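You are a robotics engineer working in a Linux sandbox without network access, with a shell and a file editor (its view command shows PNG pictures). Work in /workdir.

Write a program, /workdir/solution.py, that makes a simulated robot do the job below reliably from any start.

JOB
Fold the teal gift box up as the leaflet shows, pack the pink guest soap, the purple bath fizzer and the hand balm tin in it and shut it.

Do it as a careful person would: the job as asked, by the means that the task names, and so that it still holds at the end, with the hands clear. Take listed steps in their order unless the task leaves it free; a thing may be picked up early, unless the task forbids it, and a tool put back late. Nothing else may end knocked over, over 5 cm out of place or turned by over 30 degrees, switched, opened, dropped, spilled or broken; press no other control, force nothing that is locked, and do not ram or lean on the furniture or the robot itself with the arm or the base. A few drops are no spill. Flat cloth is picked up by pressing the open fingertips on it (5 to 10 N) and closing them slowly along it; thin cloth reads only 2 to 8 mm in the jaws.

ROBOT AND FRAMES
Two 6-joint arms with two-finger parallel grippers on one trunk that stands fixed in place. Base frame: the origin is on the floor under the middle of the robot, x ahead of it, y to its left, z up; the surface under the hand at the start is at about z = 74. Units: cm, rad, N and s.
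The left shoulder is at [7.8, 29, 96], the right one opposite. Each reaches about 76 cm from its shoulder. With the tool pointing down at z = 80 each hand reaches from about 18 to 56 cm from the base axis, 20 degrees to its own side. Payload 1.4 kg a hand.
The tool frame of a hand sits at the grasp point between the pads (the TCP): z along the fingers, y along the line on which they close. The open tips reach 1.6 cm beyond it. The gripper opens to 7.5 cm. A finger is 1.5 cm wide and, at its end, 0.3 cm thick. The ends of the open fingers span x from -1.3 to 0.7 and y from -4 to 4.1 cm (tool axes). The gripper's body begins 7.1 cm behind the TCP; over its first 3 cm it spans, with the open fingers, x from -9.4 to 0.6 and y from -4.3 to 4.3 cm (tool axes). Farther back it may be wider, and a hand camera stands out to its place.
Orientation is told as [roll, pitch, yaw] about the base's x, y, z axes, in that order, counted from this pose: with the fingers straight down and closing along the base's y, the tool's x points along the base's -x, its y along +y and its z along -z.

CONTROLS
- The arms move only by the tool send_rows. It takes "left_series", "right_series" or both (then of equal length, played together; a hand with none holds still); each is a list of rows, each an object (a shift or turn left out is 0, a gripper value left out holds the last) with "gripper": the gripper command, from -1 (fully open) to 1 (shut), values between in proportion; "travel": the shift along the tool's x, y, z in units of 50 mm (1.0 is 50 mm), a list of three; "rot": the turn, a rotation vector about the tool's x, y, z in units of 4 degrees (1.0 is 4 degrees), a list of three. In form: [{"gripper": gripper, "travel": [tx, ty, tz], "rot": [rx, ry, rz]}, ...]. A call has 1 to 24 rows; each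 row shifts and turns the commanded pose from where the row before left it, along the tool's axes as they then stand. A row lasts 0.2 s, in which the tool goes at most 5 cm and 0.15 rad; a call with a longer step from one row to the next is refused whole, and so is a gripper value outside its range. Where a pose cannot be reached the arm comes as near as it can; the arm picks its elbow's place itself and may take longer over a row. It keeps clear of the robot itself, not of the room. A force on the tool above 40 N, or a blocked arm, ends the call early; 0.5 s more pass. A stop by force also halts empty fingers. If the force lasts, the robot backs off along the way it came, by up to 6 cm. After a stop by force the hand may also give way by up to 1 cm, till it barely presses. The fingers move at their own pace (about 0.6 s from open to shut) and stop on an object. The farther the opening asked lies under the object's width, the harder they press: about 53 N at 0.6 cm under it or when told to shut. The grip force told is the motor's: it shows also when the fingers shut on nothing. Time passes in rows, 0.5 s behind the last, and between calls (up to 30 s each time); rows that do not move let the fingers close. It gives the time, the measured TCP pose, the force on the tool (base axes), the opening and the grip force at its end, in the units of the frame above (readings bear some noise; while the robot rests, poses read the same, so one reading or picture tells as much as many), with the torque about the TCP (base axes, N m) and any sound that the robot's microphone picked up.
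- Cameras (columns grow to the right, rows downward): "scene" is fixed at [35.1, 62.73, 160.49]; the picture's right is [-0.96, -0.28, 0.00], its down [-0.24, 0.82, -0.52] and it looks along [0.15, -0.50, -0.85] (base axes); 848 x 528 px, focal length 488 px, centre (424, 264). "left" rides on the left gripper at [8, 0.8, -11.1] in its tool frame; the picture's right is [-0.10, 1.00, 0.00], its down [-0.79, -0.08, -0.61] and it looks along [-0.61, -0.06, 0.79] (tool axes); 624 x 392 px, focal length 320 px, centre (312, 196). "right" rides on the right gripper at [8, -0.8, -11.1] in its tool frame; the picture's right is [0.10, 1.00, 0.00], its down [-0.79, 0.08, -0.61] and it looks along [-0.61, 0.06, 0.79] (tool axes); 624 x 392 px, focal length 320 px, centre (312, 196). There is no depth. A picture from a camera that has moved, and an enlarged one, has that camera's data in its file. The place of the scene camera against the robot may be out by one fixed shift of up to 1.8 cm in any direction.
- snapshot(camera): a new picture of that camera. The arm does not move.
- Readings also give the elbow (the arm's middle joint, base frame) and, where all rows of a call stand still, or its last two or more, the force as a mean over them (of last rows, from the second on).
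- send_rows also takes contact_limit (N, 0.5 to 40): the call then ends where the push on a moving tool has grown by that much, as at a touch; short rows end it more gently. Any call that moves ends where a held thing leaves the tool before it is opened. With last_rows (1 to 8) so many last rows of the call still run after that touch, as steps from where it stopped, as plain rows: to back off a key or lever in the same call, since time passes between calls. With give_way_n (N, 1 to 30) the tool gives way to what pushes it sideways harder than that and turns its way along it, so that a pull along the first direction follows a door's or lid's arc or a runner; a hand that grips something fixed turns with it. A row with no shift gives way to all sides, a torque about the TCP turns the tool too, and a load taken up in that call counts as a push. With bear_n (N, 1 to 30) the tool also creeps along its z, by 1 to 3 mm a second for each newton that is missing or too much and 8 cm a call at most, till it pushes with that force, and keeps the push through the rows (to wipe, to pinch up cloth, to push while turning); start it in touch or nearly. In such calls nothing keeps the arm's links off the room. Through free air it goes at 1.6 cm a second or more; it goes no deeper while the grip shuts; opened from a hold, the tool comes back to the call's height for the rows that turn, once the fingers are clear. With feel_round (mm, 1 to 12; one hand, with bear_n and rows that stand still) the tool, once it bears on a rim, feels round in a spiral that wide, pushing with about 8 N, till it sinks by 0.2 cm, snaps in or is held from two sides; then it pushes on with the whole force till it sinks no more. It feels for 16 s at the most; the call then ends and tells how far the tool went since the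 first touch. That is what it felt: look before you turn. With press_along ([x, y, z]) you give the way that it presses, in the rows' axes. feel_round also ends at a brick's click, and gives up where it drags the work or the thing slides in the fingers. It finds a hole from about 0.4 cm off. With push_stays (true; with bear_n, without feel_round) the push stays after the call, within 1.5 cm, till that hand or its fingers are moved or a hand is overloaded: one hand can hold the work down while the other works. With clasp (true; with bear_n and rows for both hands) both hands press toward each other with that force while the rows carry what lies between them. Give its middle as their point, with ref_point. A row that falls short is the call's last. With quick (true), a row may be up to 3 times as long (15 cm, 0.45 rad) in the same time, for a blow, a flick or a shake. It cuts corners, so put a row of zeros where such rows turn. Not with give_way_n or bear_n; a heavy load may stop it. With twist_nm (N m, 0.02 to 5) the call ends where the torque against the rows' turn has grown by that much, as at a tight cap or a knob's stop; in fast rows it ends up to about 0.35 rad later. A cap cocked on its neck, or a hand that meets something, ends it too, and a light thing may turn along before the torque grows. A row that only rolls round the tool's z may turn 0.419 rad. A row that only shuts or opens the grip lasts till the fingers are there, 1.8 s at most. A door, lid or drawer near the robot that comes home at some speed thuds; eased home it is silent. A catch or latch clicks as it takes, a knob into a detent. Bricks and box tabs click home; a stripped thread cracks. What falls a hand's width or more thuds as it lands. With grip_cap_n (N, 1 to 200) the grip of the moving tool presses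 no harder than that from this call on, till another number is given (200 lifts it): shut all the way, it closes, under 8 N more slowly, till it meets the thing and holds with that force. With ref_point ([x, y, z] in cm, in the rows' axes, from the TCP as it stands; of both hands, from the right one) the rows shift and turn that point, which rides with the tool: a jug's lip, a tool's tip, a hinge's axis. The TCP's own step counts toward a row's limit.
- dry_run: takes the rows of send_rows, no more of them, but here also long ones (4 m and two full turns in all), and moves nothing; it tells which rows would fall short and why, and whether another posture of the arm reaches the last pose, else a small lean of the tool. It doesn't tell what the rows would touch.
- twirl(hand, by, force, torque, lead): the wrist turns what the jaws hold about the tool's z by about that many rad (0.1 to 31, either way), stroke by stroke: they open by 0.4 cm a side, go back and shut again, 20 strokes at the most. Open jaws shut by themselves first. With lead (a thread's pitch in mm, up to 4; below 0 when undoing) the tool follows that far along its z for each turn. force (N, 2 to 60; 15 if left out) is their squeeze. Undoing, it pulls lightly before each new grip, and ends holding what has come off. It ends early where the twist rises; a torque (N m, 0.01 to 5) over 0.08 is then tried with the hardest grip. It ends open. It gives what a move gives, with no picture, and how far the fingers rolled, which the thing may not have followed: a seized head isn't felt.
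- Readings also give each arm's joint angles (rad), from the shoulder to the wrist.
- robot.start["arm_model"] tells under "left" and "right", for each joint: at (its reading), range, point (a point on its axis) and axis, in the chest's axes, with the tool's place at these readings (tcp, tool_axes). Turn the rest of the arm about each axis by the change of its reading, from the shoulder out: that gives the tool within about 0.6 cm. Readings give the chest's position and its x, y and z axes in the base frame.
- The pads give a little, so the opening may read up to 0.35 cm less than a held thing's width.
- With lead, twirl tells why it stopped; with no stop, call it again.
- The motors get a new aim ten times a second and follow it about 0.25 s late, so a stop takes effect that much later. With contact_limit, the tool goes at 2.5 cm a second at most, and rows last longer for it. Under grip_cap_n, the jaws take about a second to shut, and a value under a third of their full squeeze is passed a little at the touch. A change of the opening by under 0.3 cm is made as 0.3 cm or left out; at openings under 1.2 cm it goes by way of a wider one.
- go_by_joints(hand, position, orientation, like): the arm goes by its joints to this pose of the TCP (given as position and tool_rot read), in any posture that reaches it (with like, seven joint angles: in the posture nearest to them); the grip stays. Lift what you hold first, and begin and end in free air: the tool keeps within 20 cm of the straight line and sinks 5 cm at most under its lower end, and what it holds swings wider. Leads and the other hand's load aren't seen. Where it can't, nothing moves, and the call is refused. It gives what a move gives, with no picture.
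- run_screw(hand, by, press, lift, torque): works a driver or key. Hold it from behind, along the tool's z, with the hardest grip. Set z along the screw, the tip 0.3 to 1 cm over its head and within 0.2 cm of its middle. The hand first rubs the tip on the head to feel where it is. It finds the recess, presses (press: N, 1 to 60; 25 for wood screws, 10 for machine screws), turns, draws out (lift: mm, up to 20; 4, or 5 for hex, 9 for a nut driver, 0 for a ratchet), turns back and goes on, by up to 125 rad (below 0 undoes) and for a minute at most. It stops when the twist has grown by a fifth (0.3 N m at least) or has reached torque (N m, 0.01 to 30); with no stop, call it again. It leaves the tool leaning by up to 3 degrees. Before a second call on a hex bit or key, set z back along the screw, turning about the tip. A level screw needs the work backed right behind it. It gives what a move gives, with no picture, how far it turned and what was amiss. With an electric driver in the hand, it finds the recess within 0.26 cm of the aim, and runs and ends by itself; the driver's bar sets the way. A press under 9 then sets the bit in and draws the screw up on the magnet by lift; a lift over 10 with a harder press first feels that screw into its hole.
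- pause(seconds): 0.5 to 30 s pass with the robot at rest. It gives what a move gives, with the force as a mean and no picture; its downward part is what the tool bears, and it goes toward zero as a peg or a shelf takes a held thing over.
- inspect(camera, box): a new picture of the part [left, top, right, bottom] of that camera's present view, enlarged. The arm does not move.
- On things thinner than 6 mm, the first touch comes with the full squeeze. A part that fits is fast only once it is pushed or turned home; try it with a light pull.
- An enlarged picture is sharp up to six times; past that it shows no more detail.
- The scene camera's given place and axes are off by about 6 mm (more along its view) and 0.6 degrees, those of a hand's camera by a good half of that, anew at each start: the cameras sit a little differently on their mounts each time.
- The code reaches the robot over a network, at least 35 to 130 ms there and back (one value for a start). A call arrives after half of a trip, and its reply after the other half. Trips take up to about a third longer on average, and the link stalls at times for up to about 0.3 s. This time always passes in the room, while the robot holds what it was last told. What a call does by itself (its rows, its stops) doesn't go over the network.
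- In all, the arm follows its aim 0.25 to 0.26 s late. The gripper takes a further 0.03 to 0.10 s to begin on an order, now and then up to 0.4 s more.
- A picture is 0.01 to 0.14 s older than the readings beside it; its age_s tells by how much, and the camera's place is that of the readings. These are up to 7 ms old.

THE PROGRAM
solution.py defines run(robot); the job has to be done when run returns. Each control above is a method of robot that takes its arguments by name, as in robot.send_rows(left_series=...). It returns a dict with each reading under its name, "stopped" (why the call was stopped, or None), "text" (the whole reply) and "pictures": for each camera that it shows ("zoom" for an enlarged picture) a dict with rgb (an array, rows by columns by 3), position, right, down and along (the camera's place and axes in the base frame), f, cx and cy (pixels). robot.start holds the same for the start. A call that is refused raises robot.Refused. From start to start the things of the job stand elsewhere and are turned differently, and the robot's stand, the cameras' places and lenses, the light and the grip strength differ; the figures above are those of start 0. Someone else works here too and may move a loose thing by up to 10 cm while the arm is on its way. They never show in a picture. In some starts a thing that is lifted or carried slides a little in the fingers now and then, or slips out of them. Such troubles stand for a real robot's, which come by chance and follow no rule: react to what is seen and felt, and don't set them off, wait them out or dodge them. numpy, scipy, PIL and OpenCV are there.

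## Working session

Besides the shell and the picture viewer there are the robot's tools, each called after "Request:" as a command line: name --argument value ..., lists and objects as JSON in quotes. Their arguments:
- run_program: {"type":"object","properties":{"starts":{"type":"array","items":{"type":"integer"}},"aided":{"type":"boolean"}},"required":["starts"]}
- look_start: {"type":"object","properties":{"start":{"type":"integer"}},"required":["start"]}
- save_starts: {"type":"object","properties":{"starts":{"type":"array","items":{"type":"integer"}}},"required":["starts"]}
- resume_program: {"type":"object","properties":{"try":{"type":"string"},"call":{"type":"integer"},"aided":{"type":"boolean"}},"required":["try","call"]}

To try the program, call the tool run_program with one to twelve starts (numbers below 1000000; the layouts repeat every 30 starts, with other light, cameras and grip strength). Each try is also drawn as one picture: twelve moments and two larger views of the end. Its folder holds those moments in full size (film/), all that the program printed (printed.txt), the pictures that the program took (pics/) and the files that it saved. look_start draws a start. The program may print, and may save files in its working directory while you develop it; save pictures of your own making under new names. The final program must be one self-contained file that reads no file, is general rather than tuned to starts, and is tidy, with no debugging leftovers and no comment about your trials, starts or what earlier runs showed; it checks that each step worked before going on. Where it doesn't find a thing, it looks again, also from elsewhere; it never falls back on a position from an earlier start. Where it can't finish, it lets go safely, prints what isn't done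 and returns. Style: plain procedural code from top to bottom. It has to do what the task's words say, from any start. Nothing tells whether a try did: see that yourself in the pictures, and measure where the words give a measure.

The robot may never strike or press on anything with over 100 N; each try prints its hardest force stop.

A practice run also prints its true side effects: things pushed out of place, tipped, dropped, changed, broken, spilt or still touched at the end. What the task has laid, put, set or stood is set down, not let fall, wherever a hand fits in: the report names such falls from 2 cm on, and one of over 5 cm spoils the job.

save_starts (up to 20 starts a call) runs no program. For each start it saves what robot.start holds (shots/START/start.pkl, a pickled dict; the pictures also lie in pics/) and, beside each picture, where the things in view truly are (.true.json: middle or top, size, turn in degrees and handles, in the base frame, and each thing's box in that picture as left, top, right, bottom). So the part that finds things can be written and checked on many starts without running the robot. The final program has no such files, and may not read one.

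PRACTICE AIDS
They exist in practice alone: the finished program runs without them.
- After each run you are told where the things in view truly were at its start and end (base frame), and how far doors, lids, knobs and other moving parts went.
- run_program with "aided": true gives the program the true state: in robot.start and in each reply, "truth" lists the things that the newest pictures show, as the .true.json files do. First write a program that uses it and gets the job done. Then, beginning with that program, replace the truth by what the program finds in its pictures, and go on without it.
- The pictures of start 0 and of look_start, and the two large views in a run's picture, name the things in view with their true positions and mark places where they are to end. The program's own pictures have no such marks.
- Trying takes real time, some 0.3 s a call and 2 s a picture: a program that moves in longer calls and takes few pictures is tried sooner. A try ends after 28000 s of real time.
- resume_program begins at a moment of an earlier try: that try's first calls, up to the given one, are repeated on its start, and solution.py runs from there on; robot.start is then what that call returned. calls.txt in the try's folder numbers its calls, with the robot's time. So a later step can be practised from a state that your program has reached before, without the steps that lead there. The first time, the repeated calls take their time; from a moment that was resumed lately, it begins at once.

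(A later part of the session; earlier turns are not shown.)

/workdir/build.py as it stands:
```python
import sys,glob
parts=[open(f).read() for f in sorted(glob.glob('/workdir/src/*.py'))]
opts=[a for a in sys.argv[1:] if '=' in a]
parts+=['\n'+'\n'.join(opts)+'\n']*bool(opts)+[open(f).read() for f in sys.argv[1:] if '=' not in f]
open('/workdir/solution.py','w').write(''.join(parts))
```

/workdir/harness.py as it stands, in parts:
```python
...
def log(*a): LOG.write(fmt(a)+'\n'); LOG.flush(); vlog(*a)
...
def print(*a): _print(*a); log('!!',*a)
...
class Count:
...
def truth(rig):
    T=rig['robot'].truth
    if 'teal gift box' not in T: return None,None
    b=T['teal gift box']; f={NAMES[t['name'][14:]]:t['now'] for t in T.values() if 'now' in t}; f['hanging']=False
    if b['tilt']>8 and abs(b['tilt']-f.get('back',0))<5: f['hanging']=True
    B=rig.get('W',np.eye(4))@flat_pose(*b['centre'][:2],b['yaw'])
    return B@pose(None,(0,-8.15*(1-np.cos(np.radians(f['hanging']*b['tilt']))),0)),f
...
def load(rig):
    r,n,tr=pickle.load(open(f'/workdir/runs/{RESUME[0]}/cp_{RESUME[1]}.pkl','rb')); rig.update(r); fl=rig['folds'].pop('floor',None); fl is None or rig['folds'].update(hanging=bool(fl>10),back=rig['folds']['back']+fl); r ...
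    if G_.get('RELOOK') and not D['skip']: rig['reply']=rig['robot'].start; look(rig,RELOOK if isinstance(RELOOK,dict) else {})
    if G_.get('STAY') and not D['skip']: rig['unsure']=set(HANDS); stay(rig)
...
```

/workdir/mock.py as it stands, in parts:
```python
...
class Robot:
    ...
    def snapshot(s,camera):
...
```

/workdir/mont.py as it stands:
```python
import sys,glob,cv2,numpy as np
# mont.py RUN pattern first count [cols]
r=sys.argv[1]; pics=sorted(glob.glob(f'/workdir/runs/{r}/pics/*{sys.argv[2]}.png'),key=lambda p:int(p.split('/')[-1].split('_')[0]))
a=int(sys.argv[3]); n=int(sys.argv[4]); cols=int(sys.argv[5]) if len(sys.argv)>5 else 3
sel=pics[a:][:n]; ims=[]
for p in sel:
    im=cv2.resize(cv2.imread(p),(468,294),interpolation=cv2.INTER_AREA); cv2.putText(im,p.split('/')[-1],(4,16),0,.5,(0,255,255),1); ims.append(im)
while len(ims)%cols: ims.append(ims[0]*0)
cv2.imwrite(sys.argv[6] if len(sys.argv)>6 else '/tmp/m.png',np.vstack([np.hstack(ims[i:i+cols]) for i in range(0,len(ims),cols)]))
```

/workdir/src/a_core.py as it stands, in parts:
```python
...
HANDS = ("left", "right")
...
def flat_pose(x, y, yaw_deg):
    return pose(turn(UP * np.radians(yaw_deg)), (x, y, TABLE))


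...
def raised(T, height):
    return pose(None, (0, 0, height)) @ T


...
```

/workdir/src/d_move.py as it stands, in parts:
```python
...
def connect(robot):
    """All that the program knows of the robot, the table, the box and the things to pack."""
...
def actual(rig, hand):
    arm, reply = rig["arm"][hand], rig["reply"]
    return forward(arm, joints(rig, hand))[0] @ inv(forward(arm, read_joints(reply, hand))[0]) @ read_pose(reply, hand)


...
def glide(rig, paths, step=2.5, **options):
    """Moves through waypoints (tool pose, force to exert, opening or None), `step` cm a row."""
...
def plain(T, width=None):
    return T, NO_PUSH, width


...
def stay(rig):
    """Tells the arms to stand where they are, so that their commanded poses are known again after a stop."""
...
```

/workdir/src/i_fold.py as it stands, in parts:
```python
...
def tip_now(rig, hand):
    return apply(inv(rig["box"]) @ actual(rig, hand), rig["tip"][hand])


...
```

View /tmp/m1.png

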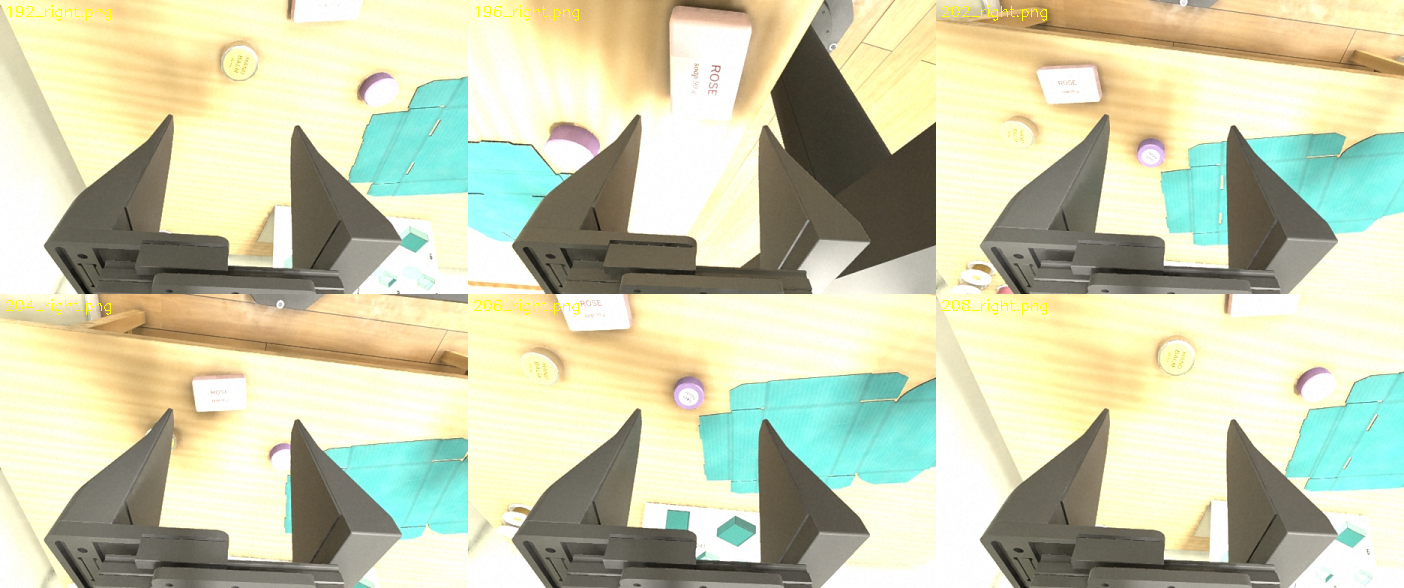

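View /tmp/m2.png

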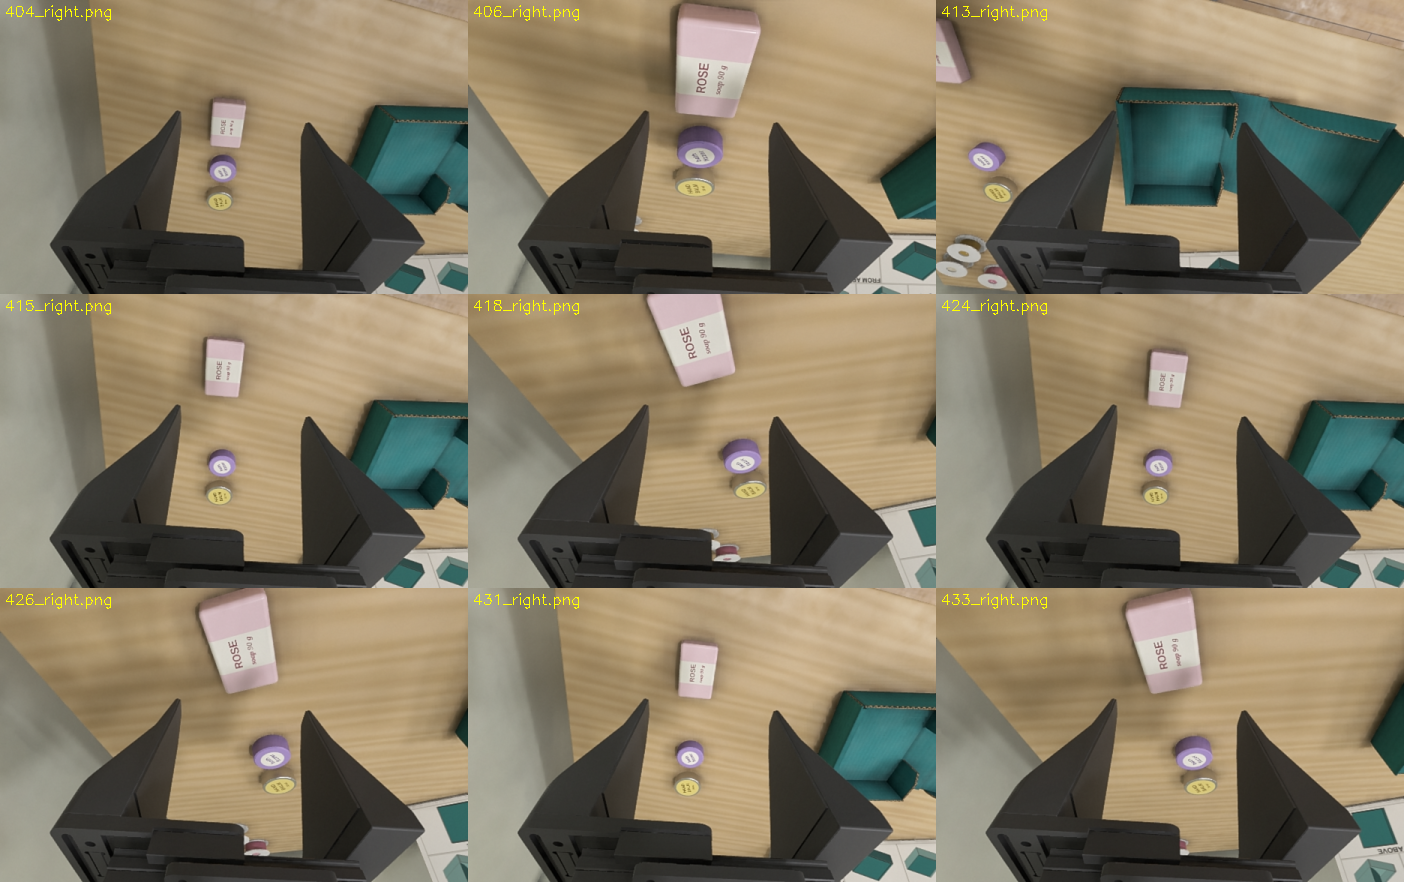

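Request:
save_starts --starts '[251,300,301,302,303,304,305,306,307,308,309,310,311,312,313,314,315,316,317,318]'

```text
shots/251: start.pkl, pics/000_scene.true.json, pics/000_right.true.json, pics/000_left.true.json
shots/300: start.pkl, pics/000_scene.true.json, pics/000_right.true.json, pics/000_left.true.json
shots/301: start.pkl, pics/000_scene.true.json, pics/000_right.true.json, pics/000_left.true.json
shots/302: start.pkl, pics/000_scene.true.json, pics/000_right.true.json, pics/000_left.true.json
shots/303: start.pkl, pics/000_scene.true.json, pics/000_right.true.json, pics/000_left.true.json
shots/304: start.pkl, pics/000_scene.true.json, pics/000_right.true.json, pics/000_left.true.json
shots/305: start.pkl, pics/000_scene.true.json, pics/000_right.true.json, pics/000_left.true.json
shots/306: start.pkl, pics/000_scene.true.json, pics/000_right.true.json, pics/000_left.true.json
shots/307: start.pkl, pics/000_scene.true.json, pics/000_right.true.json, pics/000_left.true.json
shots/308: start.pkl, pics/000_scene.true.json, pics/000_right.true.json, pics/000_left.true.json
shots/309: start.pkl, pics/000_scene.true.json, pics/000_right.true.json, pics/000_left.true.json
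shots/310: start.pkl, pics/000_scene.true.json, pics/000_right.true.json, pics/000_left.true.json
shots/311: start.pkl, pics/000_scene.true.json, pics/000_right.true.json, pics/000_left.true.json
shots/312: start.pkl, pics/000_scene.true.json, pics/000_right.true.json, pics/000_left.true.json
shots/313: start.pkl, pics/000_scene.true.json, pics/000_right.true.json, pics/000_left.true.json
shots/314: start.pkl, pics/000_scene.true.json, pics/000_right.true.json, pics/000_left.true.json
shots/315: start.pkl, pics/000_scene.true.json, pics/000_right.true.json, pics/000_left.true.json
shots/316: start.pkl, pics/000_scene.true.json, pics/000_right.true.json, pics/000_left.true.json
shots/317: start.pkl, pics/000_scene.true.json, pics/000_right.true.json, pics/000_left.true.json
shots/318: start.pkl, pics/000_scene.true.json, pics/000_right.true.json, pics/000_left.true.json
```

Request:
save_starts --starts '[319,320,321,322,323,324,325,326,327,328,329,330,331,332,333,334,335,336,337,338]'

```text
shots/319: start.pkl, pics/000_scene.true.json, pics/000_right.true.json, pics/000_left.true.json
shots/320: start.pkl, pics/000_scene.true.json, pics/000_right.true.json, pics/000_left.true.json
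shots/321: start.pkl, pics/000_scene.true.json, pics/000_right.true.json, pics/000_left.true.json
shots/322: start.pkl, pics/000_scene.true.json, pics/000_right.true.json, pics/000_left.true.json
shots/323: start.pkl, pics/000_scene.true.json, pics/000_right.true.json, pics/000_left.true.json
shots/324: start.pkl, pics/000_scene.true.json, pics/000_right.true.json, pics/000_left.true.json
shots/325: start.pkl, pics/000_scene.true.json, pics/000_right.true.json, pics/000_left.true.json
shots/326: start.pkl, pics/000_scene.true.json, pics/000_right.true.json, pics/000_left.true.json
shots/327: start.pkl, pics/000_scene.true.json, pics/000_right.true.json, pics/000_left.true.json
shots/328: start.pkl, pics/000_scene.true.json, pics/000_right.true.json, pics/000_left.true.json
shots/329: start.pkl, pics/000_scene.true.json, pics/000_right.true.json, pics/000_left.true.json
shots/330: start.pkl, pics/000_scene.true.json, pics/000_right.true.json, pics/000_left.true.json
shots/331: start.pkl, pics/000_scene.true.json, pics/000_right.true.json, pics/000_left.true.json
shots/332: start.pkl, pics/000_scene.true.json, pics/000_right.true.json, pics/000_left.true.json
shots/333: start.pkl, pics/000_scene.true.json, pics/000_right.true.json, pics/000_left.true.json
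shots/334: start.pkl, pics/000_scene.true.json, pics/000_right.true.json, pics/000_left.true.json
shots/335: start.pkl, pics/000_scene.true.json, pics/000_right.true.json, pics/000_left.true.json
shots/336: start.pkl, pics/000_scene.true.json, pics/000_right.true.json, pics/000_left.true.json
shots/337: start.pkl, pics/000_scene.true.json, pics/000_right.true.json, pics/000_left.true.json
shots/338: start.pkl, pics/000_scene.true.json, pics/000_right.true.json, pics/000_left.true.json
```

Request:
save_starts --starts '[339,340,341,342,343,344,345,346,347,348,349,350,351,352,353,354,355,356,357,358]'

```text
shots/339: start.pkl, pics/000_scene.true.json, pics/000_right.true.json, pics/000_left.true.json
shots/340: start.pkl, pics/000_scene.true.json, pics/000_right.true.json, pics/000_left.true.json
shots/341: start.pkl, pics/000_scene.true.json, pics/000_right.true.json, pics/000_left.true.json
shots/342: start.pkl, pics/000_scene.true.json, pics/000_right.true.json, pics/000_left.true.json
shots/343: start.pkl, pics/000_scene.true.json, pics/000_right.true.json, pics/000_left.true.json
shots/344: start.pkl, pics/000_scene.true.json, pics/000_right.true.json, pics/000_left.true.json
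shots/345: start.pkl, pics/000_scene.true.json, pics/000_right.true.json, pics/000_left.true.json
shots/346: start.pkl, pics/000_scene.true.json, pics/000_right.true.json, pics/000_left.true.json
shots/347: start.pkl, pics/000_scene.true.json, pics/000_right.true.json, pics/000_left.true.json
shots/348: start.pkl, pics/000_scene.true.json, pics/000_right.true.json, pics/000_left.true.json
shots/349: start.pkl, pics/000_scene.true.json, pics/000_right.true.json, pics/000_left.true.json
shots/350: start.pkl, pics/000_scene.true.json, pics/000_right.true.json, pics/000_left.true.json
shots/351: start.pkl, pics/000_scene.true.json, pics/000_right.true.json, pics/000_left.true.json
shots/352: start.pkl, pics/000_scene.true.json, pics/000_right.true.json, pics/000_left.true.json
shots/353: start.pkl, pics/000_scene.true.json, pics/000_right.true.json, pics/000_left.true.json
shots/354: start.pkl, pics/000_scene.true.json, pics/000_right.true.json, pics/000_left.true.json
shots/355: start.pkl, pics/000_scene.true.json, pics/000_right.true.json, pics/000_left.true.json
shots/356: start.pkl, pics/000_scene.true.json, pics/000_right.true.json, pics/000_left.true.json
shots/357: start.pkl, pics/000_scene.true.json, pics/000_right.true.json, pics/000_left.true.json
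shots/358: start.pkl, pics/000_scene.true.json, pics/000_right.true.json, pics/000_left.true.json
```

Request:
save_starts --starts '[359,360,361,362,363,364,365,366,367,368,369,370,371,372,373,374,375,376,377,378]'

```text
shots/359: start.pkl, pics/000_scene.true.json, pics/000_right.true.json, pics/000_left.true.json
shots/360: start.pkl, pics/000_scene.true.json, pics/000_right.true.json, pics/000_left.true.json
shots/361: start.pkl, pics/000_scene.true.json, pics/000_right.true.json, pics/000_left.true.json
shots/362: start.pkl, pics/000_scene.true.json, pics/000_right.true.json, pics/000_left.true.json
shots/363: start.pkl, pics/000_scene.true.json, pics/000_right.true.json, pics/000_left.true.json
shots/364: start.pkl, pics/000_scene.true.json, pics/000_right.true.json, pics/000_left.true.json
shots/365: start.pkl, pics/000_scene.true.json, pics/000_right.true.json, pics/000_left.true.json
shots/366: start.pkl, pics/000_scene.true.json, pics/000_right.true.json, pics/000_left.true.json
shots/367: start.pkl, pics/000_scene.true.json, pics/000_right.true.json, pics/000_left.true.json
shots/368: start.pkl, pics/000_scene.true.json, pics/000_right.true.json, pics/000_left.true.json
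shots/369: start.pkl, pics/000_scene.true.json, pics/000_right.true.json, pics/000_left.true.json
shots/370: start.pkl, pics/000_scene.true.json, pics/000_right.true.json, pics/000_left.true.json
shots/371: start.pkl, pics/000_scene.true.json, pics/000_right.true.json, pics/000_left.true.json
shots/372: start.pkl, pics/000_scene.true.json, pics/000_right.true.json, pics/000_left.true.json
shots/373: start.pkl, pics/000_scene.true.json, pics/000_right.true.json, pics/000_left.true.json
shots/374: start.pkl, pics/000_scene.true.json, pics/000_right.true.json, pics/000_left.true.json
shots/375: start.pkl, pics/000_scene.true.json, pics/000_right.true.json, pics/000_left.true.json
shots/376: start.pkl, pics/000_scene.true.json, pics/000_right.true.json, pics/000_left.true.json
shots/377: start.pkl, pics/000_scene.true.json, pics/000_right.true.json, pics/000_left.true.json
shots/378: start.pkl, pics/000_scene.true.json, pics/000_right.true.json, pics/000_left.true.json
```

Request:
save_starts --starts '[379,380,381,382,383,384,385,386,387,388,389,390,391,392,393,394,395,396,397,398]'

```text
shots/379: start.pkl, pics/000_scene.true.json, pics/000_right.true.json, pics/000_left.true.json
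shots/380: start.pkl, pics/000_scene.true.json, pics/000_right.true.json, pics/000_left.true.json
shots/381: start.pkl, pics/000_scene.true.json, pics/000_right.true.json, pics/000_left.true.json
shots/382: start.pkl, pics/000_scene.true.json, pics/000_right.true.json, pics/000_left.true.json
shots/383: start.pkl, pics/000_scene.true.json, pics/000_right.true.json, pics/000_left.true.json
shots/384: start.pkl, pics/000_scene.true.json, pics/000_right.true.json, pics/000_left.true.json
shots/385: start.pkl, pics/000_scene.true.json, pics/000_right.true.json, pics/000_left.true.json
shots/386: start.pkl, pics/000_scene.true.json, pics/000_right.true.json, pics/000_left.true.json
shots/387: start.pkl, pics/000_scene.true.json, pics/000_right.true.json, pics/000_left.true.json
shots/388: start.pkl, pics/000_scene.true.json, pics/000_right.true.json, pics/000_left.true.json
shots/389: start.pkl, pics/000_scene.true.json, pics/000_right.true.json, pics/000_left.true.json
shots/390: start.pkl, pics/000_scene.true.json, pics/000_right.true.json, pics/000_left.true.json
shots/391: start.pkl, pics/000_scene.true.json, pics/000_right.true.json, pics/000_left.true.json
shots/392: start.pkl, pics/000_scene.true.json, pics/000_right.true.json, pics/000_left.true.json
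shots/393: start.pkl, pics/000_scene.true.json, pics/000_right.true.json, pics/000_left.true.json
shots/394: start.pkl, pics/000_scene.true.json, pics/000_right.true.json, pics/000_left.true.json
shots/395: start.pkl, pics/000_scene.true.json, pics/000_right.true.json, pics/000_left.true.json
shots/396: start.pkl, pics/000_scene.true.json, pics/000_right.true.json, pics/000_left.true.json
shots/397: start.pkl, pics/000_scene.true.json, pics/000_right.true.json, pics/000_left.true.json
shots/398: start.pkl, pics/000_scene.true.json, pics/000_right.true.json, pics/000_left.true.json
```

```bash
cd /workdir; cat > light.py <<'E'
import glob,cv2,numpy as np
R=[]
for d in glob.glob('/workdir/shots/*'):
    s=int(d.split('/')[-1]); row=[s]
    for c in('left','right','scene'):
        im=cv2.imread(f'{d}/pics/000_{c}.png'); row+=[int(np.percentile(im[...,2],85)),int(100*(im.max(2)>248).mean())]
    R.append(row)
R.sort(key=lambda r:r[1]+r[3]); print(len(R))
print(R[:8]); print(R[-14:])
print(np.percentile([r[3] for r in R],[5,25,50,75,95]))
E
python3 light.py; sed -n 1,65p src/c_vis.py; grep -n '"wood"\]\|"cast"\]' src/*.py | cut -c1-190
```

```text
144
[[315, 133, 0, 157, 0, 164, 0], [358, 157, 0, 149, 0, 168, 0], [360, 161, 0, 146, 0, 194, 0], [308, 142, 0, 166, 0, 165, 0], [39, 147, 0, 161, 0, 159, 0], [9, 163, 0, 150, 0, 172, 0], [313, 155, 0, 158, 0, 170, 0], [356, 143, 0, 171, 0, 188, 0]]
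[[35, 195, 0, 220, 0, 199, 0], [6, 201, 0, 214, 0, 225, 0], [377, 208, 0, 207, 0, 198, 0], [331, 194, 0, 223, 0, 181, 0], [343, 200, 0, 217, 0, 187, 0], [46, 220, 0, 198, 0, 194, 0], [390, 187, 0, 232, 4, 194, 0], [32, 227, 2, 192, 0, 212, 0], [353, 205, 0, 215, 0, 230, 0], [361, 213, 0, 214, 0, 197, 0], [31, 224, 0, 206, 0, 212, 0], [350, 234, 0, 219, 0, 202, 0], [14, 233, 2, 224, 0, 196, 0], [251, 221, 0, 255, 66, 161, 0]]
[150.3  168.   181.   195.   215.85]


# ---------------------------------------------------------------- pictures

GRID = 0.5                                # cm a pixel in views from above
GRID_X, GRID_Y = np.arange(0, 100, GRID), np.arange(-70, 85, GRID)
GROUND = np.stack(np.broadcast_arrays(GRID_X[:, None], GRID_Y, TABLE), axis=-1)


def camera_pose(picture):
    u, _, vt = np.linalg.svd(np.stack([picture["right"], picture["down"], picture["along"]], axis=1))
    return pose(u @ vt, picture["position"])


def pixels(picture, points):
    """Pixel places of points given in the camera's frame."""
    depth = np.maximum(points[..., 2:], 0.5)
    return points[..., :2] / depth * picture["f"] + (picture["cx"] - 0.5, picture["cy"] - 0.5)


def in_view(picture, points, margin=3):
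    height, width = picture["rgb"].shape[:2]
    places = pixels(picture, points)
    return (points[..., 2] > 3) & (places > margin).all(-1) & (places < (width - 1 - margin, height - 1 - margin)).all(-1)


def sample(image, places):
    flat = places.reshape(-1, places.shape[-2], 2).astype(np.float32)
    values = cv2.remap(image, flat[..., 0], flat[..., 1], cv2.INTER_LINEAR, borderMode=cv2.BORDER_REPLICATE)
    return values.reshape(places.shape[:-1] + image.shape[2:])


def log_colours(picture):
    return np.log(cv2.GaussianBlur(picture["rgb"].astype(np.float32), (0, 0), 0.8) + 6)


def tealness(picture):
    colours = log_colours(picture)
    return colours[..., 1] - colours[..., 0] - picture.get("cast", 0)


def from_above(picture, camera, image, height=0.0):
    """An image of the picture's size, laid on a level plane: rows along x, columns along y; and what of it is in view."""
    points = apply(inv(camera), GROUND + height * UP)
    return sample(image, pixels(picture, points)), in_view(picture, points)


def colour_cast(picture, camera):
    """How much greener than usual a camera shows the blank, which has to be in view."""
    teal, seen = from_above(picture, camera, tealness(picture))
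    seen &= (np.abs(GRID_X - 46) < 24)[:, None] & (np.abs(GRID_Y - 22) < 38)
    return np.percentile(teal[seen], 92) - 0.62


def wood_colour(pictures, box):
    """The colour that a camera shows round the flat blank."""
    local = apply(inv(box), GROUND)
    around = (np.abs(local[..., 0]) < 22) & (np.abs(local[..., 1] - 7) < 32)
    colours = []
    for picture in pictures:
        colour, seen = from_above(picture, picture["pose"], log_colours(picture))
        colours.append(colour[around & seen & (colour[..., 2] - colour[..., 0] < -0.2)])
    return np.median(np.concatenate(colours), axis=0)


src/e_cal.py:26:    picture = dict(rig["robot"].snapshot(camera=hand)["pictures"][hand], cast=rig["cast"].get(hand, 0), hand=hand)
src/e_cal.py:69:    if hand not in rig["cast"]:
src/e_cal.py:70:        picture["cast"] = rig["cast"][hand] = colour_cast(picture, picture["pose"])
src/e_cal.py:88:    picture["cast"] = colour_cast(picture, camera_pose(picture))
src/e_cal.py:123:        rig["wood"][hand] = wood_colour(pictures, box)
src/f_look.py:33:    masks = colour_masks(picture, rig["wood"][picture["hand"]])
src/g_table.py:31:        wood = rig["wood"][picture["hand"]]
src/h_things.py:21:    masks, shape = colour_masks(picture, rig["wood"][picture["hand"]]), THINGS[name]["shape"]
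```

```bash
cd /workdir; sed -n '/^def lid_angle/,$p' src/i_fold.py; tail -32 runs/101_start250/calls.txt | awk '{printf "%s:%s%s ",$1,$2,($4=="send_rows"?"":$4)}'; python3 mont.py 101_start250 t -4 4 2 /tmp/m1.png
```

```text
def lid_angle(rig):
    """How far the lid leans over the tray, from where the left fingertips are on it."""
    return tip_angle(rig, "left", LID_CREASE, heading(90)) - 86.5


def on_lid(rig, radius, angle, force, outward=0.0):
    along, onward = spoke(heading(90), 90 + angle)
    return way(rig, "left", LID_CREASE + radius * along - 0.45 * onward, aim(180, 45, 270), force * onward + outward * along)


def raise_lid(rig):
    """The left hand brings the lid over, while the right stops the tray: one finger on the table, one at the front wall."""
    left, brace, back = aim(180, 45, 270), aim(180, 55, 90), heading(90)
    upper, stop = TIP + (0, 2.3 * np.sign(brace[2, 1]), 0), np.array([0, -10.6, 0])
    rig["tip"] = {"left": TIP, "right": upper * (1, -1, 1)}
    begin, bend = rig["folds"]["back"], rig["folds"]["lid"]

    def behind(angle, gap, moment):
        T = panel_poses({"back": angle, "lid": bend})["lid"]
        point = apply(T, (0, np.interp(angle + bend, (55, 88, 100), (26.4, 20.2, 15.5)), -gap))
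        return way(rig, "left", point, left, T[:3, 2] * moment / max(4.5, (point - PANELS["back"]["crease"]) @ T[:3, 1]), 0)

    start = behind(begin, min(4, begin / 7), 0)
    transit(rig, {"left": plain(pose(None, 6 * rig["box"][:3, 1] + UP) @ start[0], 0),
                  "right": way(rig, "right", stop + (0, -2, 2), brace, width=4)})
    glide(rig, {"left": [start], "right": [way(rig, "right", stop + 0.6 * UP, brace), way(rig, "right", stop, brace),
                                           way(rig, "right", stop, brace, back - 12 * UP)]}, 1.3)
    glide(rig, {"left": [behind(angle, 0, 24) for angle in np.linspace(begin, 88, 12)]}, 1.5)
    if bend > 25:
        glide(rig, {"left": [on_lid(rig, 6.2, 58, 2, 2)]}, 1)
    push_over(rig, "left", LID_CREASE, back, 6.2, left, 148)
    for force in (2, 1, 0):               # a lid that has sunk too far is let up again
        if lid_angle(rig) > 65:
            glide(rig, {"left": [on_lid(rig, 6.2, 58, force)]}, 0.8)
    front, before = apply(inv(rig["box"]) @ actual(rig, "right"), upper)[1], tip_now(rig, "left")[1]
    glide(rig, {"right": [way(rig, "right", stop, brace)] + [way(rig, "right", stop + (0, -2, 2), brace)] * 4}, 1.5)
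    rig["box"] = rig["box"] @ pose(None, np.clip(front + 8.3 + tip_now(rig, "left")[1] - before, -2.5, 1) * back)


def shut_lid(rig):
    """The right hand bends the flap in behind the front wall by its edge, and the left presses the lid home."""
    right, back = aim(180, 25, 90), heading(90)
    raise_lid(rig)
    begin = np.clip(lid_angle(rig), 57, 68)
    radius = np.clip(np.linalg.norm((tip_now(rig, "left") - LID_CREASE)[1:]), 5, 6.5)

    def on_flap(angle, bend, force, below):
        edge = LID_CREASE + 15.3 * spoke(back, 90 + angle)[0] + 4.45 * spoke(back, 90 + angle + bend)[0]
        return way(rig, "right", edge - 0.45 * back - below * UP, right, force * back)

    rig["tip"]["right"] = TIP
    glide(rig, {"right": [way(rig, "right", (0, -14, 6), aim(180, 45, 90), width=0), on_flap(begin, 20, 0, 3.5)]}, 1.5)
    glide(rig, {"right": [on_flap(begin, 53, 0, 1), on_flap(min(begin, 66), 72, 2.5, 1)]}, 0.8)
    for angle, bend, force, below in ((min(begin, 63), 95, 4.5, 1), (63, 112, 5, 1), (67, 110, 5, 1), (72, 108, 5, 0.9),
                                      (76, 106, 5, 0), (80, 104, 4.5, -0.7), (82, 102, 4, -1)):
        glide(rig, {"right": [on_flap(angle, bend, force, below)],
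                    "left": [on_lid(rig, radius, angle, 4.3 + 0.35 * (angle - 62), 0.3 * force)]}, 0.8)
    for force in (14, 17, 20):            # the flap's edge may cling to the finger
        if lid_angle(rig) < 76:
            glide(rig, {"left": [on_lid(rig, radius, 82, force)]}, 0.8)
    glide(rig, {"right": [way(rig, "right", (0, -8, 8), right), way(rig, "right", (0, -12, 9), right)]}, 1.5)
    glide(rig, {"left": [on_lid(rig, radius, angle, 14) for angle in (85, 90, 90)]}, 0.8)
    glide(rig, {"left": [on_lid(rig, radius, 90, 0), way(rig, "left", (0, 14, 16), aim(180, 45, 270))]})
427:938.7 428:938.8snapshot 429:941.1 430:941.2snapshot 431:941.4snapshot 432:945.7 433:948.4 434:953.8 435:954.6 436:955.7 437:956.5 438:957.3 439:958.2 440:959.0 441:959.9 442:960.8 443:963.0 444:965.8 445:967.0 446:968.2 447:969.2 448:970.2 449:971.2 450:972.1 451:972.9 452:973.7 453:975.6 454:977.0 455:979.5 456:982.9 457:983.0snapshot 458:983.2snapshot 
```

View /tmp/m1.png

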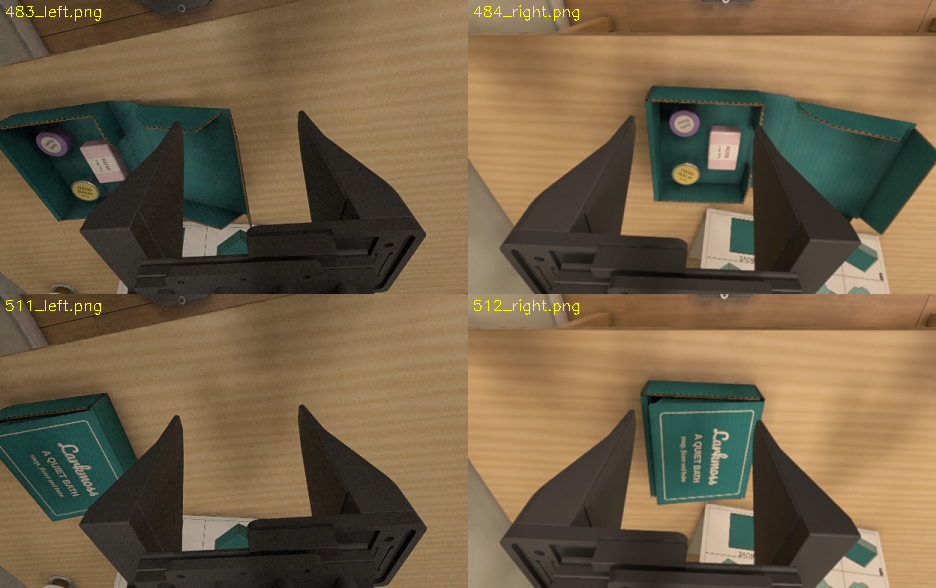

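```bash
cd /workdir; python3 build.py UNTIL=0 harness.py
```

```text
(no output)
```

Request:
run_program --starts '[249,250,251]' --aided true

```text
start 249: the program ran to its end; ended at 65 s after 35 calls; force stops 0; side effects: none; picture: runs/107_start249/film.png
truly, at the start (base frame, cm): teal gift box middle [48.1, 11.8, 74.1], turned 18.0 degrees; pink guest soap middle [27.8, -25.7, 75.2], turned 158.0 degrees; teal gift box inside top [48.0, 12.0, 74.3], turned 18.0 degrees; purple bath fizzer middle [37.7, -14.0, 75.1], turned -139.0 degrees; hand balm tin middle [62.2, -19.1, 75.0], turned -160.0 degrees; teal gift box left side middle [36.4, 8.0, 74.1], turned to 0.0 degrees (shut 90.0, open 0.0); teal gift box left back ear middle [33.1, 18.2, 74.1], turned to 0.0 degrees (shut 90.0, open 0.0); teal gift box left front ear middle [39.7, -2.2, 74.1], turned to -0.0 degrees (shut 90.0, open 0.0); teal gift box left lid wing middle [30.8, 28.8, 74.1], turned to 0.0 degrees (shut 90.0, open 0.0); teal gift box back wall middle [44.7, 22.1, 74.1], turned to -0.0 degrees (shut 90.0, open 0.0); teal gift box lid middle [41.6, 31.9, 74.1], turned to 0.0 degrees (shut 90.0, open 0.0); teal gift box front wall middle [51.4, 1.5, 74.1], turned to -0.0 degrees (shut 90.0, open 0.0); teal gift box wall top middle [52.4, -1.3, 74.1], turned to -0.0 degrees (shut 90.0, open 0.0); teal gift box inner wall middle [53.3, -4.1, 74.1], turned to -0.0 degrees (shut 90.0, open 0.0); teal gift box right back ear middle [56.5, 25.9, 74.1], turned to 0.0 degrees (shut 90.0, open 0.0); teal gift box right side middle [59.8, 15.6, 74.1], turned to 0.0 degrees (shut 90.0, open 0.0)
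truly, at the end (base frame, cm): teal gift box middle [48.1, 11.8, 74.1], turned 18.0 degrees; pink guest soap middle [27.8, -25.7, 75.2], turned 158.0 degrees; teal gift box inside top [48.0, 12.0, 74.3], turned 18.0 degrees; purple bath fizzer middle [37.7, -14.0, 75.1], turned -139.0 degrees; hand balm tin middle [62.2, -19.1, 75.0], turned -160.0 degrees; teal gift box left lid wing middle [30.8, 28.8, 74.1], turned to 0.0 degrees (shut 90.0, open 0.0); teal gift box lid flap middle [38.5, 41.3, 74.1], turned to 0.0 degrees (shut 90.0, open 0.0); teal gift box lid middle [41.6, 31.9, 74.1], turned to 0.0 degrees (shut 90.0, open 0.0); teal gift box left back ear middle [33.1, 18.2, 74.1], turned to 0.0 degrees (shut 90.0, open 0.0); teal gift box back wall middle [44.7, 22.1, 74.1], turned to -0.0 degrees (shut 90.0, open 0.0); teal gift box right lid wing middle [52.1, 35.7, 74.1], turned to 0.0 degrees (shut 90.0, open 0.0); teal gift box left front ear middle [39.7, -2.2, 74.1], turned to -0.0 degrees (shut 90.0, open 0.0); teal gift box left side middle [36.4, 8.0, 74.1], turned to 0.0 degrees (shut 90.0, open 0.0); teal gift box right back ear middle [56.5, 25.9, 74.1], turned to 0.0 degrees (shut 90.0, open 0.0); teal gift box inner wall middle [53.3, -4.1, 74.1], turned to -0.0 degrees (shut 90.0, open 0.0); teal gift box wall top middle [52.4, -1.3, 74.1], turned to -0.0 degrees (shut 90.0, open 0.0)
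truly, parts that move: teal gift box left side turns from 90 (shut) to 0 (open) degrees: 0 at the start, 0 to 0 on the way, 0 at the end; teal gift box left back ear turns from 90 (shut) to 0 (open) degrees: 0 at the start, 0 to 0 on the way, 0 at the end; teal gift box left front ear turns from 90 (shut) to 0 (open) degrees: -0 at the start, -0 to -0 on the way, -0 at the end; teal gift box left lid wing turns from 90 (shut) to 0 (open) degrees: 0 at the start, 0 to 0 on the way, 0 at the end; teal gift box back wall turns from 90 (shut) to 0 (open) degrees: -0 at the start, -0 to -0 on the way, -0 at the end; teal gift box lid turns from 90 (shut) to 0 (open) degrees: 0 at the start, 0 to 0 on the way, 0 at the end; teal gift box front wall turns from 90 (shut) to 0 (open) degrees: -0 at the start, -0 to -0 on the way, -0 at the end; teal gift box wall top turns from 90 (shut) to 0 (open) degrees: -0 at the start, -0 to -0 on the way, -0 at the end

start 250: the program ran to its end; ended at 65 s after 35 calls; force stops 0; side effects: none; picture: runs/107_start250/film.png
truly, at the start (base frame, cm): teal gift box middle [40.6, 21.3, 74.1], turned 10.0 degrees; pink guest soap middle [43.9, -3.6, 75.2], turned 65.0 degrees; teal gift box inside top [40.6, 21.5, 74.3], turned 10.0 degrees; purple bath fizzer middle [33.0, -14.0, 75.1], turned -59.0 degrees; hand balm tin middle [49.2, -19.0, 75.0], turned 65.0 degrees; teal gift box left side middle [28.5, 19.2, 74.1], turned to 0.0 degrees (shut 90.0, open 0.0); teal gift box left front ear middle [30.4, 8.6, 74.1], turned to -0.0 degrees (shut 90.0, open 0.0); teal gift box front wall middle [42.5, 10.7, 74.1], turned to -0.0 degrees (shut 90.0, open 0.0); teal gift box left back ear middle [26.7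, 29.8, 74.1], turned to 0.0 degrees (shut 90.0, open 0.0); teal gift box wall top middle [43.0, 7.7, 74.1], turned to -0.0 degrees (shut 90.0, open 0.0); teal gift box inner wall middle [43.5, 4.8, 74.1], turned to -0.0 degrees (shut 90.0, open 0.0); teal gift box back wall middle [38.8, 32.0, 74.1], turned to -0.0 degrees (shut 90.0, open 0.0); teal gift box right side middle [52.8, 23.5, 74.1], turned to 0.0 degrees (shut 90.0, open 0.0); teal gift box left lid wing middle [25.9, 40.6, 74.1], turned to 0.0 degrees (shut 90.0, open 0.0); teal gift box right front ear middle [54.6, 12.9, 74.1], turned to -0.0 degrees (shut 90.0, open 0.0); teal gift box lid middle [37.0, 42.2, 74.1], turned to 0.0 degrees (shut 90.0, open 0.0)
truly, at the end (base frame, cm): teal gift box middle [40.6, 21.3, 74.1], turned 10.0 degrees; pink guest soap middle [43.9, -3.6, 75.2], turned 65.0 degrees; teal gift box inside top [40.6, 21.5, 74.3], turned 10.0 degrees; purple bath fizzer middle [33.0, -14.0, 75.1], turned -59.0 degrees; hand balm tin middle [49.2, -19.0, 75.0], turned 65.0 degrees; teal gift box left back ear middle [26.7, 29.8, 74.1], turned to 0.0 degrees (shut 90.0, open 0.0); teal gift box left lid wing middle [25.9, 40.6, 74.1], turned to 0.0 degrees (shut 90.0, open 0.0); teal gift box back wall middle [38.8, 32.0, 74.1], turned to -0.0 degrees (shut 90.0, open 0.0); teal gift box lid middle [37.0, 42.2, 74.1], turned to 0.0 degrees (shut 90.0, open 0.0); teal gift box left side middle [28.5, 19.2, 74.1], turned to 0.0 degrees (shut 90.0, open 0.0); teal gift box lid flap middle [35.3, 51.9, 74.1], turned to 0.0 degrees (shut 90.0, open 0.0); teal gift box right lid wing middle [48.0, 44.4, 74.1], turned to 0.0 degrees (shut 90.0, open 0.0); teal gift box right back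 ear middle [50.9, 34.1, 74.1], turned to 0.0 degrees (shut 90.0, open 0.0); teal gift box left front ear middle [30.4, 8.6, 74.1], turned to -0.0 degrees (shut 90.0, open 0.0); teal gift box right side middle [52.8, 23.5, 74.1], turned to 0.0 degrees (shut 90.0, open 0.0); teal gift box front wall middle [42.5, 10.7, 74.1], turned to -0.0 degrees (shut 90.0, open 0.0)
truly, parts that move: teal gift box left side turns from 90 (shut) to 0 (open) degrees: 0 at the start, 0 to 0 on the way, 0 at the end; teal gift box left front ear turns from 90 (shut) to 0 (open) degrees: -0 at the start, -0 to -0 on the way, -0 at the end; teal gift box front wall turns from 90 (shut) to 0 (open) degrees: -0 at the start, -0 to -0 on the way, -0 at the end; teal gift box left back ear turns from 90 (shut) to 0 (open) degrees: 0 at the start, 0 to 0 on the way, 0 at the end; teal gift box wall top turns from 90 (shut) to 0 (open) degrees: -0 at the start, -0 to -0 on the way, -0 at the end; teal gift box inner wall turns from 90 (shut) to 0 (open) degrees: -0 at the start, -0 to -0 on the way, -0 at the end; teal gift box back wall turns from 90 (shut) to 0 (open) degrees: -0 at the start, -0 to -0 on the way, -0 at the end; teal gift box right side turns from 90 (shut) to 0 (open) degrees: 0 at the start, 0 to 0 on the way, 0 at the end

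start 251: the program ran to its end; ended at 64 s after 35 calls; force stops 0; side effects: none; picture: runs/107_start251/film.png
truly, at the start (base frame, cm): teal gift box middle [52.6, 13.5, 74.1], turned 10.0 degrees; pink guest soap middle [30.8, -21.1, 75.2], turned 98.0 degrees; teal gift box inside top [52.6, 13.7, 74.3], turned 10.0 degrees; purple bath fizzer middle [42.1, -9.0, 75.1], turned -127.0 degrees; hand balm tin middle [39.8, -30.5, 75.0], turned -10.0 degrees; teal gift box left side middle [40.5, 11.3, 74.1], turned to 0.0 degrees (shut 90.0, open 0.0); teal gift box left back ear middle [38.6, 21.9, 74.1], turned to 0.0 degrees (shut 90.0, open 0.0); teal gift box left front ear middle [42.5, 0.8, 74.1], turned to -0.0 degrees (shut 90.0, open 0.0); teal gift box left lid wing middle [37.7, 32.6, 74.1], turned to 0.0 degrees (shut 90.0, open 0.0); teal gift box back wall middle [50.7, 24.2, 74.1], turned to -0.0 degrees (shut 90.0, open 0.0); teal gift box front wall middle [54.6, 2.9, 74.1], turned to -0.0 degrees (shut 90.0, open 0.0); teal gift box wall top middle [55.1, 0.0, 74.1], turned to -0.0 degrees (shut 90.0, open 0.0); teal gift box lid middle [48.8, 34.3, 74.1], turned to 0.0 degrees (shut 90.0, open 0.0); teal gift box inner wall middle [55.6, -2.9, 74.1], turned to -0.0 degrees (shut 90.0, open 0.0); teal gift box right side middle [64.7, 15.8, 74.1], turned to 0.0 degrees (shut 90.0, open 0.0); teal gift box right back ear middle [62.8, 26.3, 74.1], turned to 0.0 degrees (shut 90.0, open 0.0)
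truly, at the end (base frame, cm): teal gift box middle [52.6, 13.5, 74.1], turned 10.0 degrees; pink guest soap middle [30.8, -21.1, 75.2], turned 98.0 degrees; teal gift box inside top [52.6, 13.7, 74.3], turned 10.0 degrees; purple bath fizzer middle [42.1, -9.0, 75.1], turned -127.0 degrees; hand balm tin middle [39.8, -30.5, 75.0], turned -10.0 degrees; teal gift box left lid wing middle [37.7, 32.6, 74.1], turned to 0.0 degrees (shut 90.0, open 0.0); teal gift box left back ear middle [38.6, 21.9, 74.1], turned to 0.0 degrees (shut 90.0, open 0.0); teal gift box lid middle [48.8, 34.3, 74.1], turned to 0.0 degrees (shut 90.0, open 0.0); teal gift box lid flap middle [47.1, 44.0, 74.1], turned to 0.0 degrees (shut 90.0, open 0.0); teal gift box back wall middle [50.7, 24.2, 74.1], turned to -0.0 degrees (shut 90.0, open 0.0); teal gift box left side middle [40.5, 11.3, 74.1], turned to 0.0 degrees (shut 90.0, open 0.0); teal gift box left front ear middle [42.5, 0.8, 74.1], turned to -0.0 degrees (shut 90.0, open 0.0); teal gift box right lid wing middle [59.8, 36.7, 74.1], turned to 0.0 degrees (shut 90.0, open 0.0); teal gift box right back ear middle [62.8, 26.3, 74.1], turned to 0.0 degrees (shut 90.0, open 0.0); teal gift box inner wall middle [55.6, -2.9, 74.1], turned to -0.0 degrees (shut 90.0, open 0.0); teal gift box wall top middle [55.1, 0.0, 74.1], turned to -0.0 degrees (shut 90.0, open 0.0)
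truly, parts that move: teal gift box left side turns from 90 (shut) to 0 (open) degrees: 0 at the start, 0 to 0 on the way, 0 at the end; teal gift box left back ear turns from 90 (shut) to 0 (open) degrees: 0 at the start, 0 to 0 on the way, 0 at the end; teal gift box left front ear turns from 90 (shut) to 0 (open) degrees: -0 at the start, -0 to -0 on the way, -0 at the end; teal gift box left lid wing turns from 90 (shut) to 0 (open) degrees: 0 at the start, 0 to 0 on the way, 0 at the end; teal gift box back wall turns from 90 (shut) to 0 (open) degrees: -0 at the start, -0 to -0 on the way, -0 at the end; teal gift box front wall turns from 90 (shut) to 0 (open) degrees: -0 at the start, -0 to -0 on the way, -0 at the end; teal gift box wall top turns from 90 (shut) to 0 (open) degrees: -0 at the start, -0 to -0 on the way, -0 at the end; teal gift box lid turns from 90 (shut) to 0 (open) degrees: 0 at the start, 0 to 0 on the way, 0 at the end
```

```bash
cd /workdir; cat runs/102_*/log.txt | cut -c1-170; cat > exp/x_base.py <<'E'

def xrig(robot,settle=True):
    robot=Count(robot); rig=connect(robot); rep=rig['reply']; cmd=rig['command']; wid=rig['width']
    r,n,tr=pickle.load(open(f'/workdir/runs/{XRUN}/cp_1.0.pkl','rb')); rig.update(r); rig.update(reply=rep,command=cmd,width=wid,aim={})
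    robot.truth={**tr,**robot.truth}
    if settle: rig['unsure']=set(HANDS); stay(rig)
    return rig
def xt(rig,tag=''):
    rig['robot'].snapshot(camera='scene'); A=truth(rig)[1]
    log(tag,rig['reply']['time_s'],{n:A.get(n) for n in('back','lid','flap','wing-','wing+','top')})
FOLDED={'side+':90,'side-':90,'front ear+':90,'front ear-':90,'back ear+':88,'back ear-':88,'front':90,'top':90,'inner':90,'back':27,'lid':0,'wing+':98,'wing-':98,'flap':60,'hanging':False}
E
cat > exp/x_lid.py <<'E'

def run(robot):
    rig=xrig(robot,False); xt(rig,'pressed')
    rig['box']=rig['W']@flat_pose(40.6,-7.4,1); log(tip_now(rig,'left'),rig['reply']['left_force'])
    rig['unsure']=set(HANDS); stay(rig); xt(rig,'stay')
    for k in range(3):
        glide(rig,{'left':[plain(raised(actual(rig,'left'),1))]},.5); xt(rig,'up')
    robot.pause(seconds=20); xt(rig,'later')
E
python3 build.py "XRUN='102_start250'" harness.py exp/x_base.py exp/x_lid.py
```

```text
cat: 'runs/102_*/log.txt': No such file or directory
```

Request:
resume_program --try "101_start250" --call 454 --aided true

```text
start 250: the program crashed; ended at 977 s after 0 calls; force stops 0; side effects: wb box lid is still touched; picture: runs/108_start250/film.png
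truly, at the start (base frame, cm): teal gift box middle [40.6, 21.3, 74.1], turned 10.0 degrees; pink guest soap middle [43.9, -3.6, 75.2], turned 65.0 degrees; teal gift box inside top [40.6, 21.5, 74.3], turned 10.0 degrees; purple bath fizzer middle [33.0, -14.0, 75.1], turned -59.0 degrees; hand balm tin middle [49.2, -19.0, 75.0], turned 65.0 degrees; teal gift box left side middle [28.5, 19.2, 74.1], turned to 0.0 degrees (shut 90.0, open 0.0); teal gift box left front ear middle [30.4, 8.6, 74.1], turned to -0.0 degrees (shut 90.0, open 0.0); teal gift box front wall middle [42.5, 10.7, 74.1], turned to -0.0 degrees (shut 90.0, open 0.0); teal gift box left back ear middle [26.7, 29.8, 74.1], turned to 0.0 degrees (shut 90.0, open 0.0); teal gift box wall top middle [43.0, 7.7, 74.1], turned to -0.0 degrees (shut 90.0, open 0.0); teal gift box inner wall middle [43.5, 4.8, 74.1], turned to -0.0 degrees (shut 90.0, open 0.0); teal gift box back wall middle [38.8, 32.0, 74.1], turned to -0.0 degrees (shut 90.0, open 0.0); teal gift box right side middle [52.8, 23.5, 74.1], turned to 0.0 degrees (shut 90.0, open 0.0); teal gift box left lid wing middle [25.9, 40.6, 74.1], turned to 0.0 degrees (shut 90.0, open 0.0); teal gift box right front ear middle [54.6, 12.9, 74.1], turned to -0.0 degrees (shut 90.0, open 0.0); teal gift box lid middle [37.0, 42.2, 74.1], turned to 0.0 degrees (shut 90.0, open 0.0)
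truly, at the end (base frame, cm): teal gift box middle [40.6, -7.4, 74.1], turned 1.0 degrees; pink guest soap middle [40.9, -3.9, 75.5], turned 1.0 degrees; teal gift box inside top [40.6, -7.3, 74.3], turned 1.0 degrees; purple bath fizzer middle [36.0, -10.6, 75.4], turned -65.0 degrees; hand balm tin middle [46.5, -10.1, 75.3], turned 65.0 degrees; teal gift box lid middle [40.6, -6.7, 80.4], turned to 84.5 degrees (shut 90.0, open 0.0); teal gift box back wall middle [40.4, 0.8, 76.8], turned to 88.1 degrees (shut 90.0, open 0.0); teal gift box wall top middle [40.7, -15.3, 79.4], turned to 93.8 degrees (shut 90.0, open 0.0); teal gift box lid flap middle [40.7, -14.5, 79.2], turned to 93.1 degrees (shut 90.0, open 0.0); teal gift box left back ear middle [33.7, 0.3, 76.8], turned to 89.5 degrees (shut 90.0, open 0.0); teal gift box front wall middle [40.7, -15.6, 76.8], turned to 89.5 degrees (shut 90.0, open 0.0); teal gift box right back ear middle [47.2, 0.5, 76.8], turned to 89.5 degrees (shut 90.0, open 0.0); teal gift box inner wall middle [40.7, -14.9, 76.8], turned to 85.5 degrees (shut 90.0, open 0.0); teal gift box left lid wing middle [31.7, -7.4, 78.5], turned to 99.1 degrees (shut 90.0, open 0.0); teal gift box right lid wing middle [49.4, -7.2, 78.5], turned to 99.1 degrees (shut 90.0, open 0.0); teal gift box left side middle [30.9, -7.6, 76.8], turned to 89.7 degrees (shut 90.0, open 0.0)
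truly, parts that move: teal gift box left side turns from 90 (shut) to 0 (open) degrees: 0 at the start, 0 to 161.5 on the way, 89.7 at the end; teal gift box left front ear turns from 90 (shut) to 0 (open) degrees: -0 at the start, -78.9 to 151.9 on the way, 89.6 at the end; teal gift box front wall turns from 90 (shut) to 0 (open) degrees: -0 at the start, -1.4 to 90.5 on the way, 89.5 at the end; teal gift box left back ear turns from 90 (shut) to 0 (open) degrees: 0 at the start, -78.9 to 160.9 on the way, 89.5 at the end; teal gift box wall top turns from 90 (shut) to 0 (open) degrees: -0 at the start, -0.1 to 97.5 on the way, 93.8 at the end; teal gift box inner wall turns from 90 (shut) to 0 (open) degrees: -0 at the start, -0 to 109.8 on the way, 85.5 at the end; teal gift box back wall turns from 90 (shut) to 0 (open) degrees: -0 at the start, -1 to 90.5 on the way, 88.1 at the end; teal gift box right side turns from 90 (shut) to 0 (open) degrees: 0 at the start, 0 to 161.4 on the way, 89.7 at the end
Traceback (most recent call last):
  File "solution.py", line 1982, in run
    rig=xrig(robot,False); xt(rig,'pressed')
  File "solution.py", line 1972, in xrig
    r,n,tr=pickle.load(open(f'/workdir/runs/{XRUN}/cp_1.0.pkl','rb')); rig.update(r); rig.update(reply=rep,command=cmd,width=wid,aim={})
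                       ~~~~^^^^^^^^^^^^^^^^^^^^^^^^^^^^^^^^^^^^^^^^^
FileNotFoundError: [Errno 2] No such file or directory: '/workdir/runs/102_start250/cp_1.0.pkl'
```

```bash
cd /workdir; cat $(ls -d runs/* | tail -1)/log.txt
```

```text
(no output)
```

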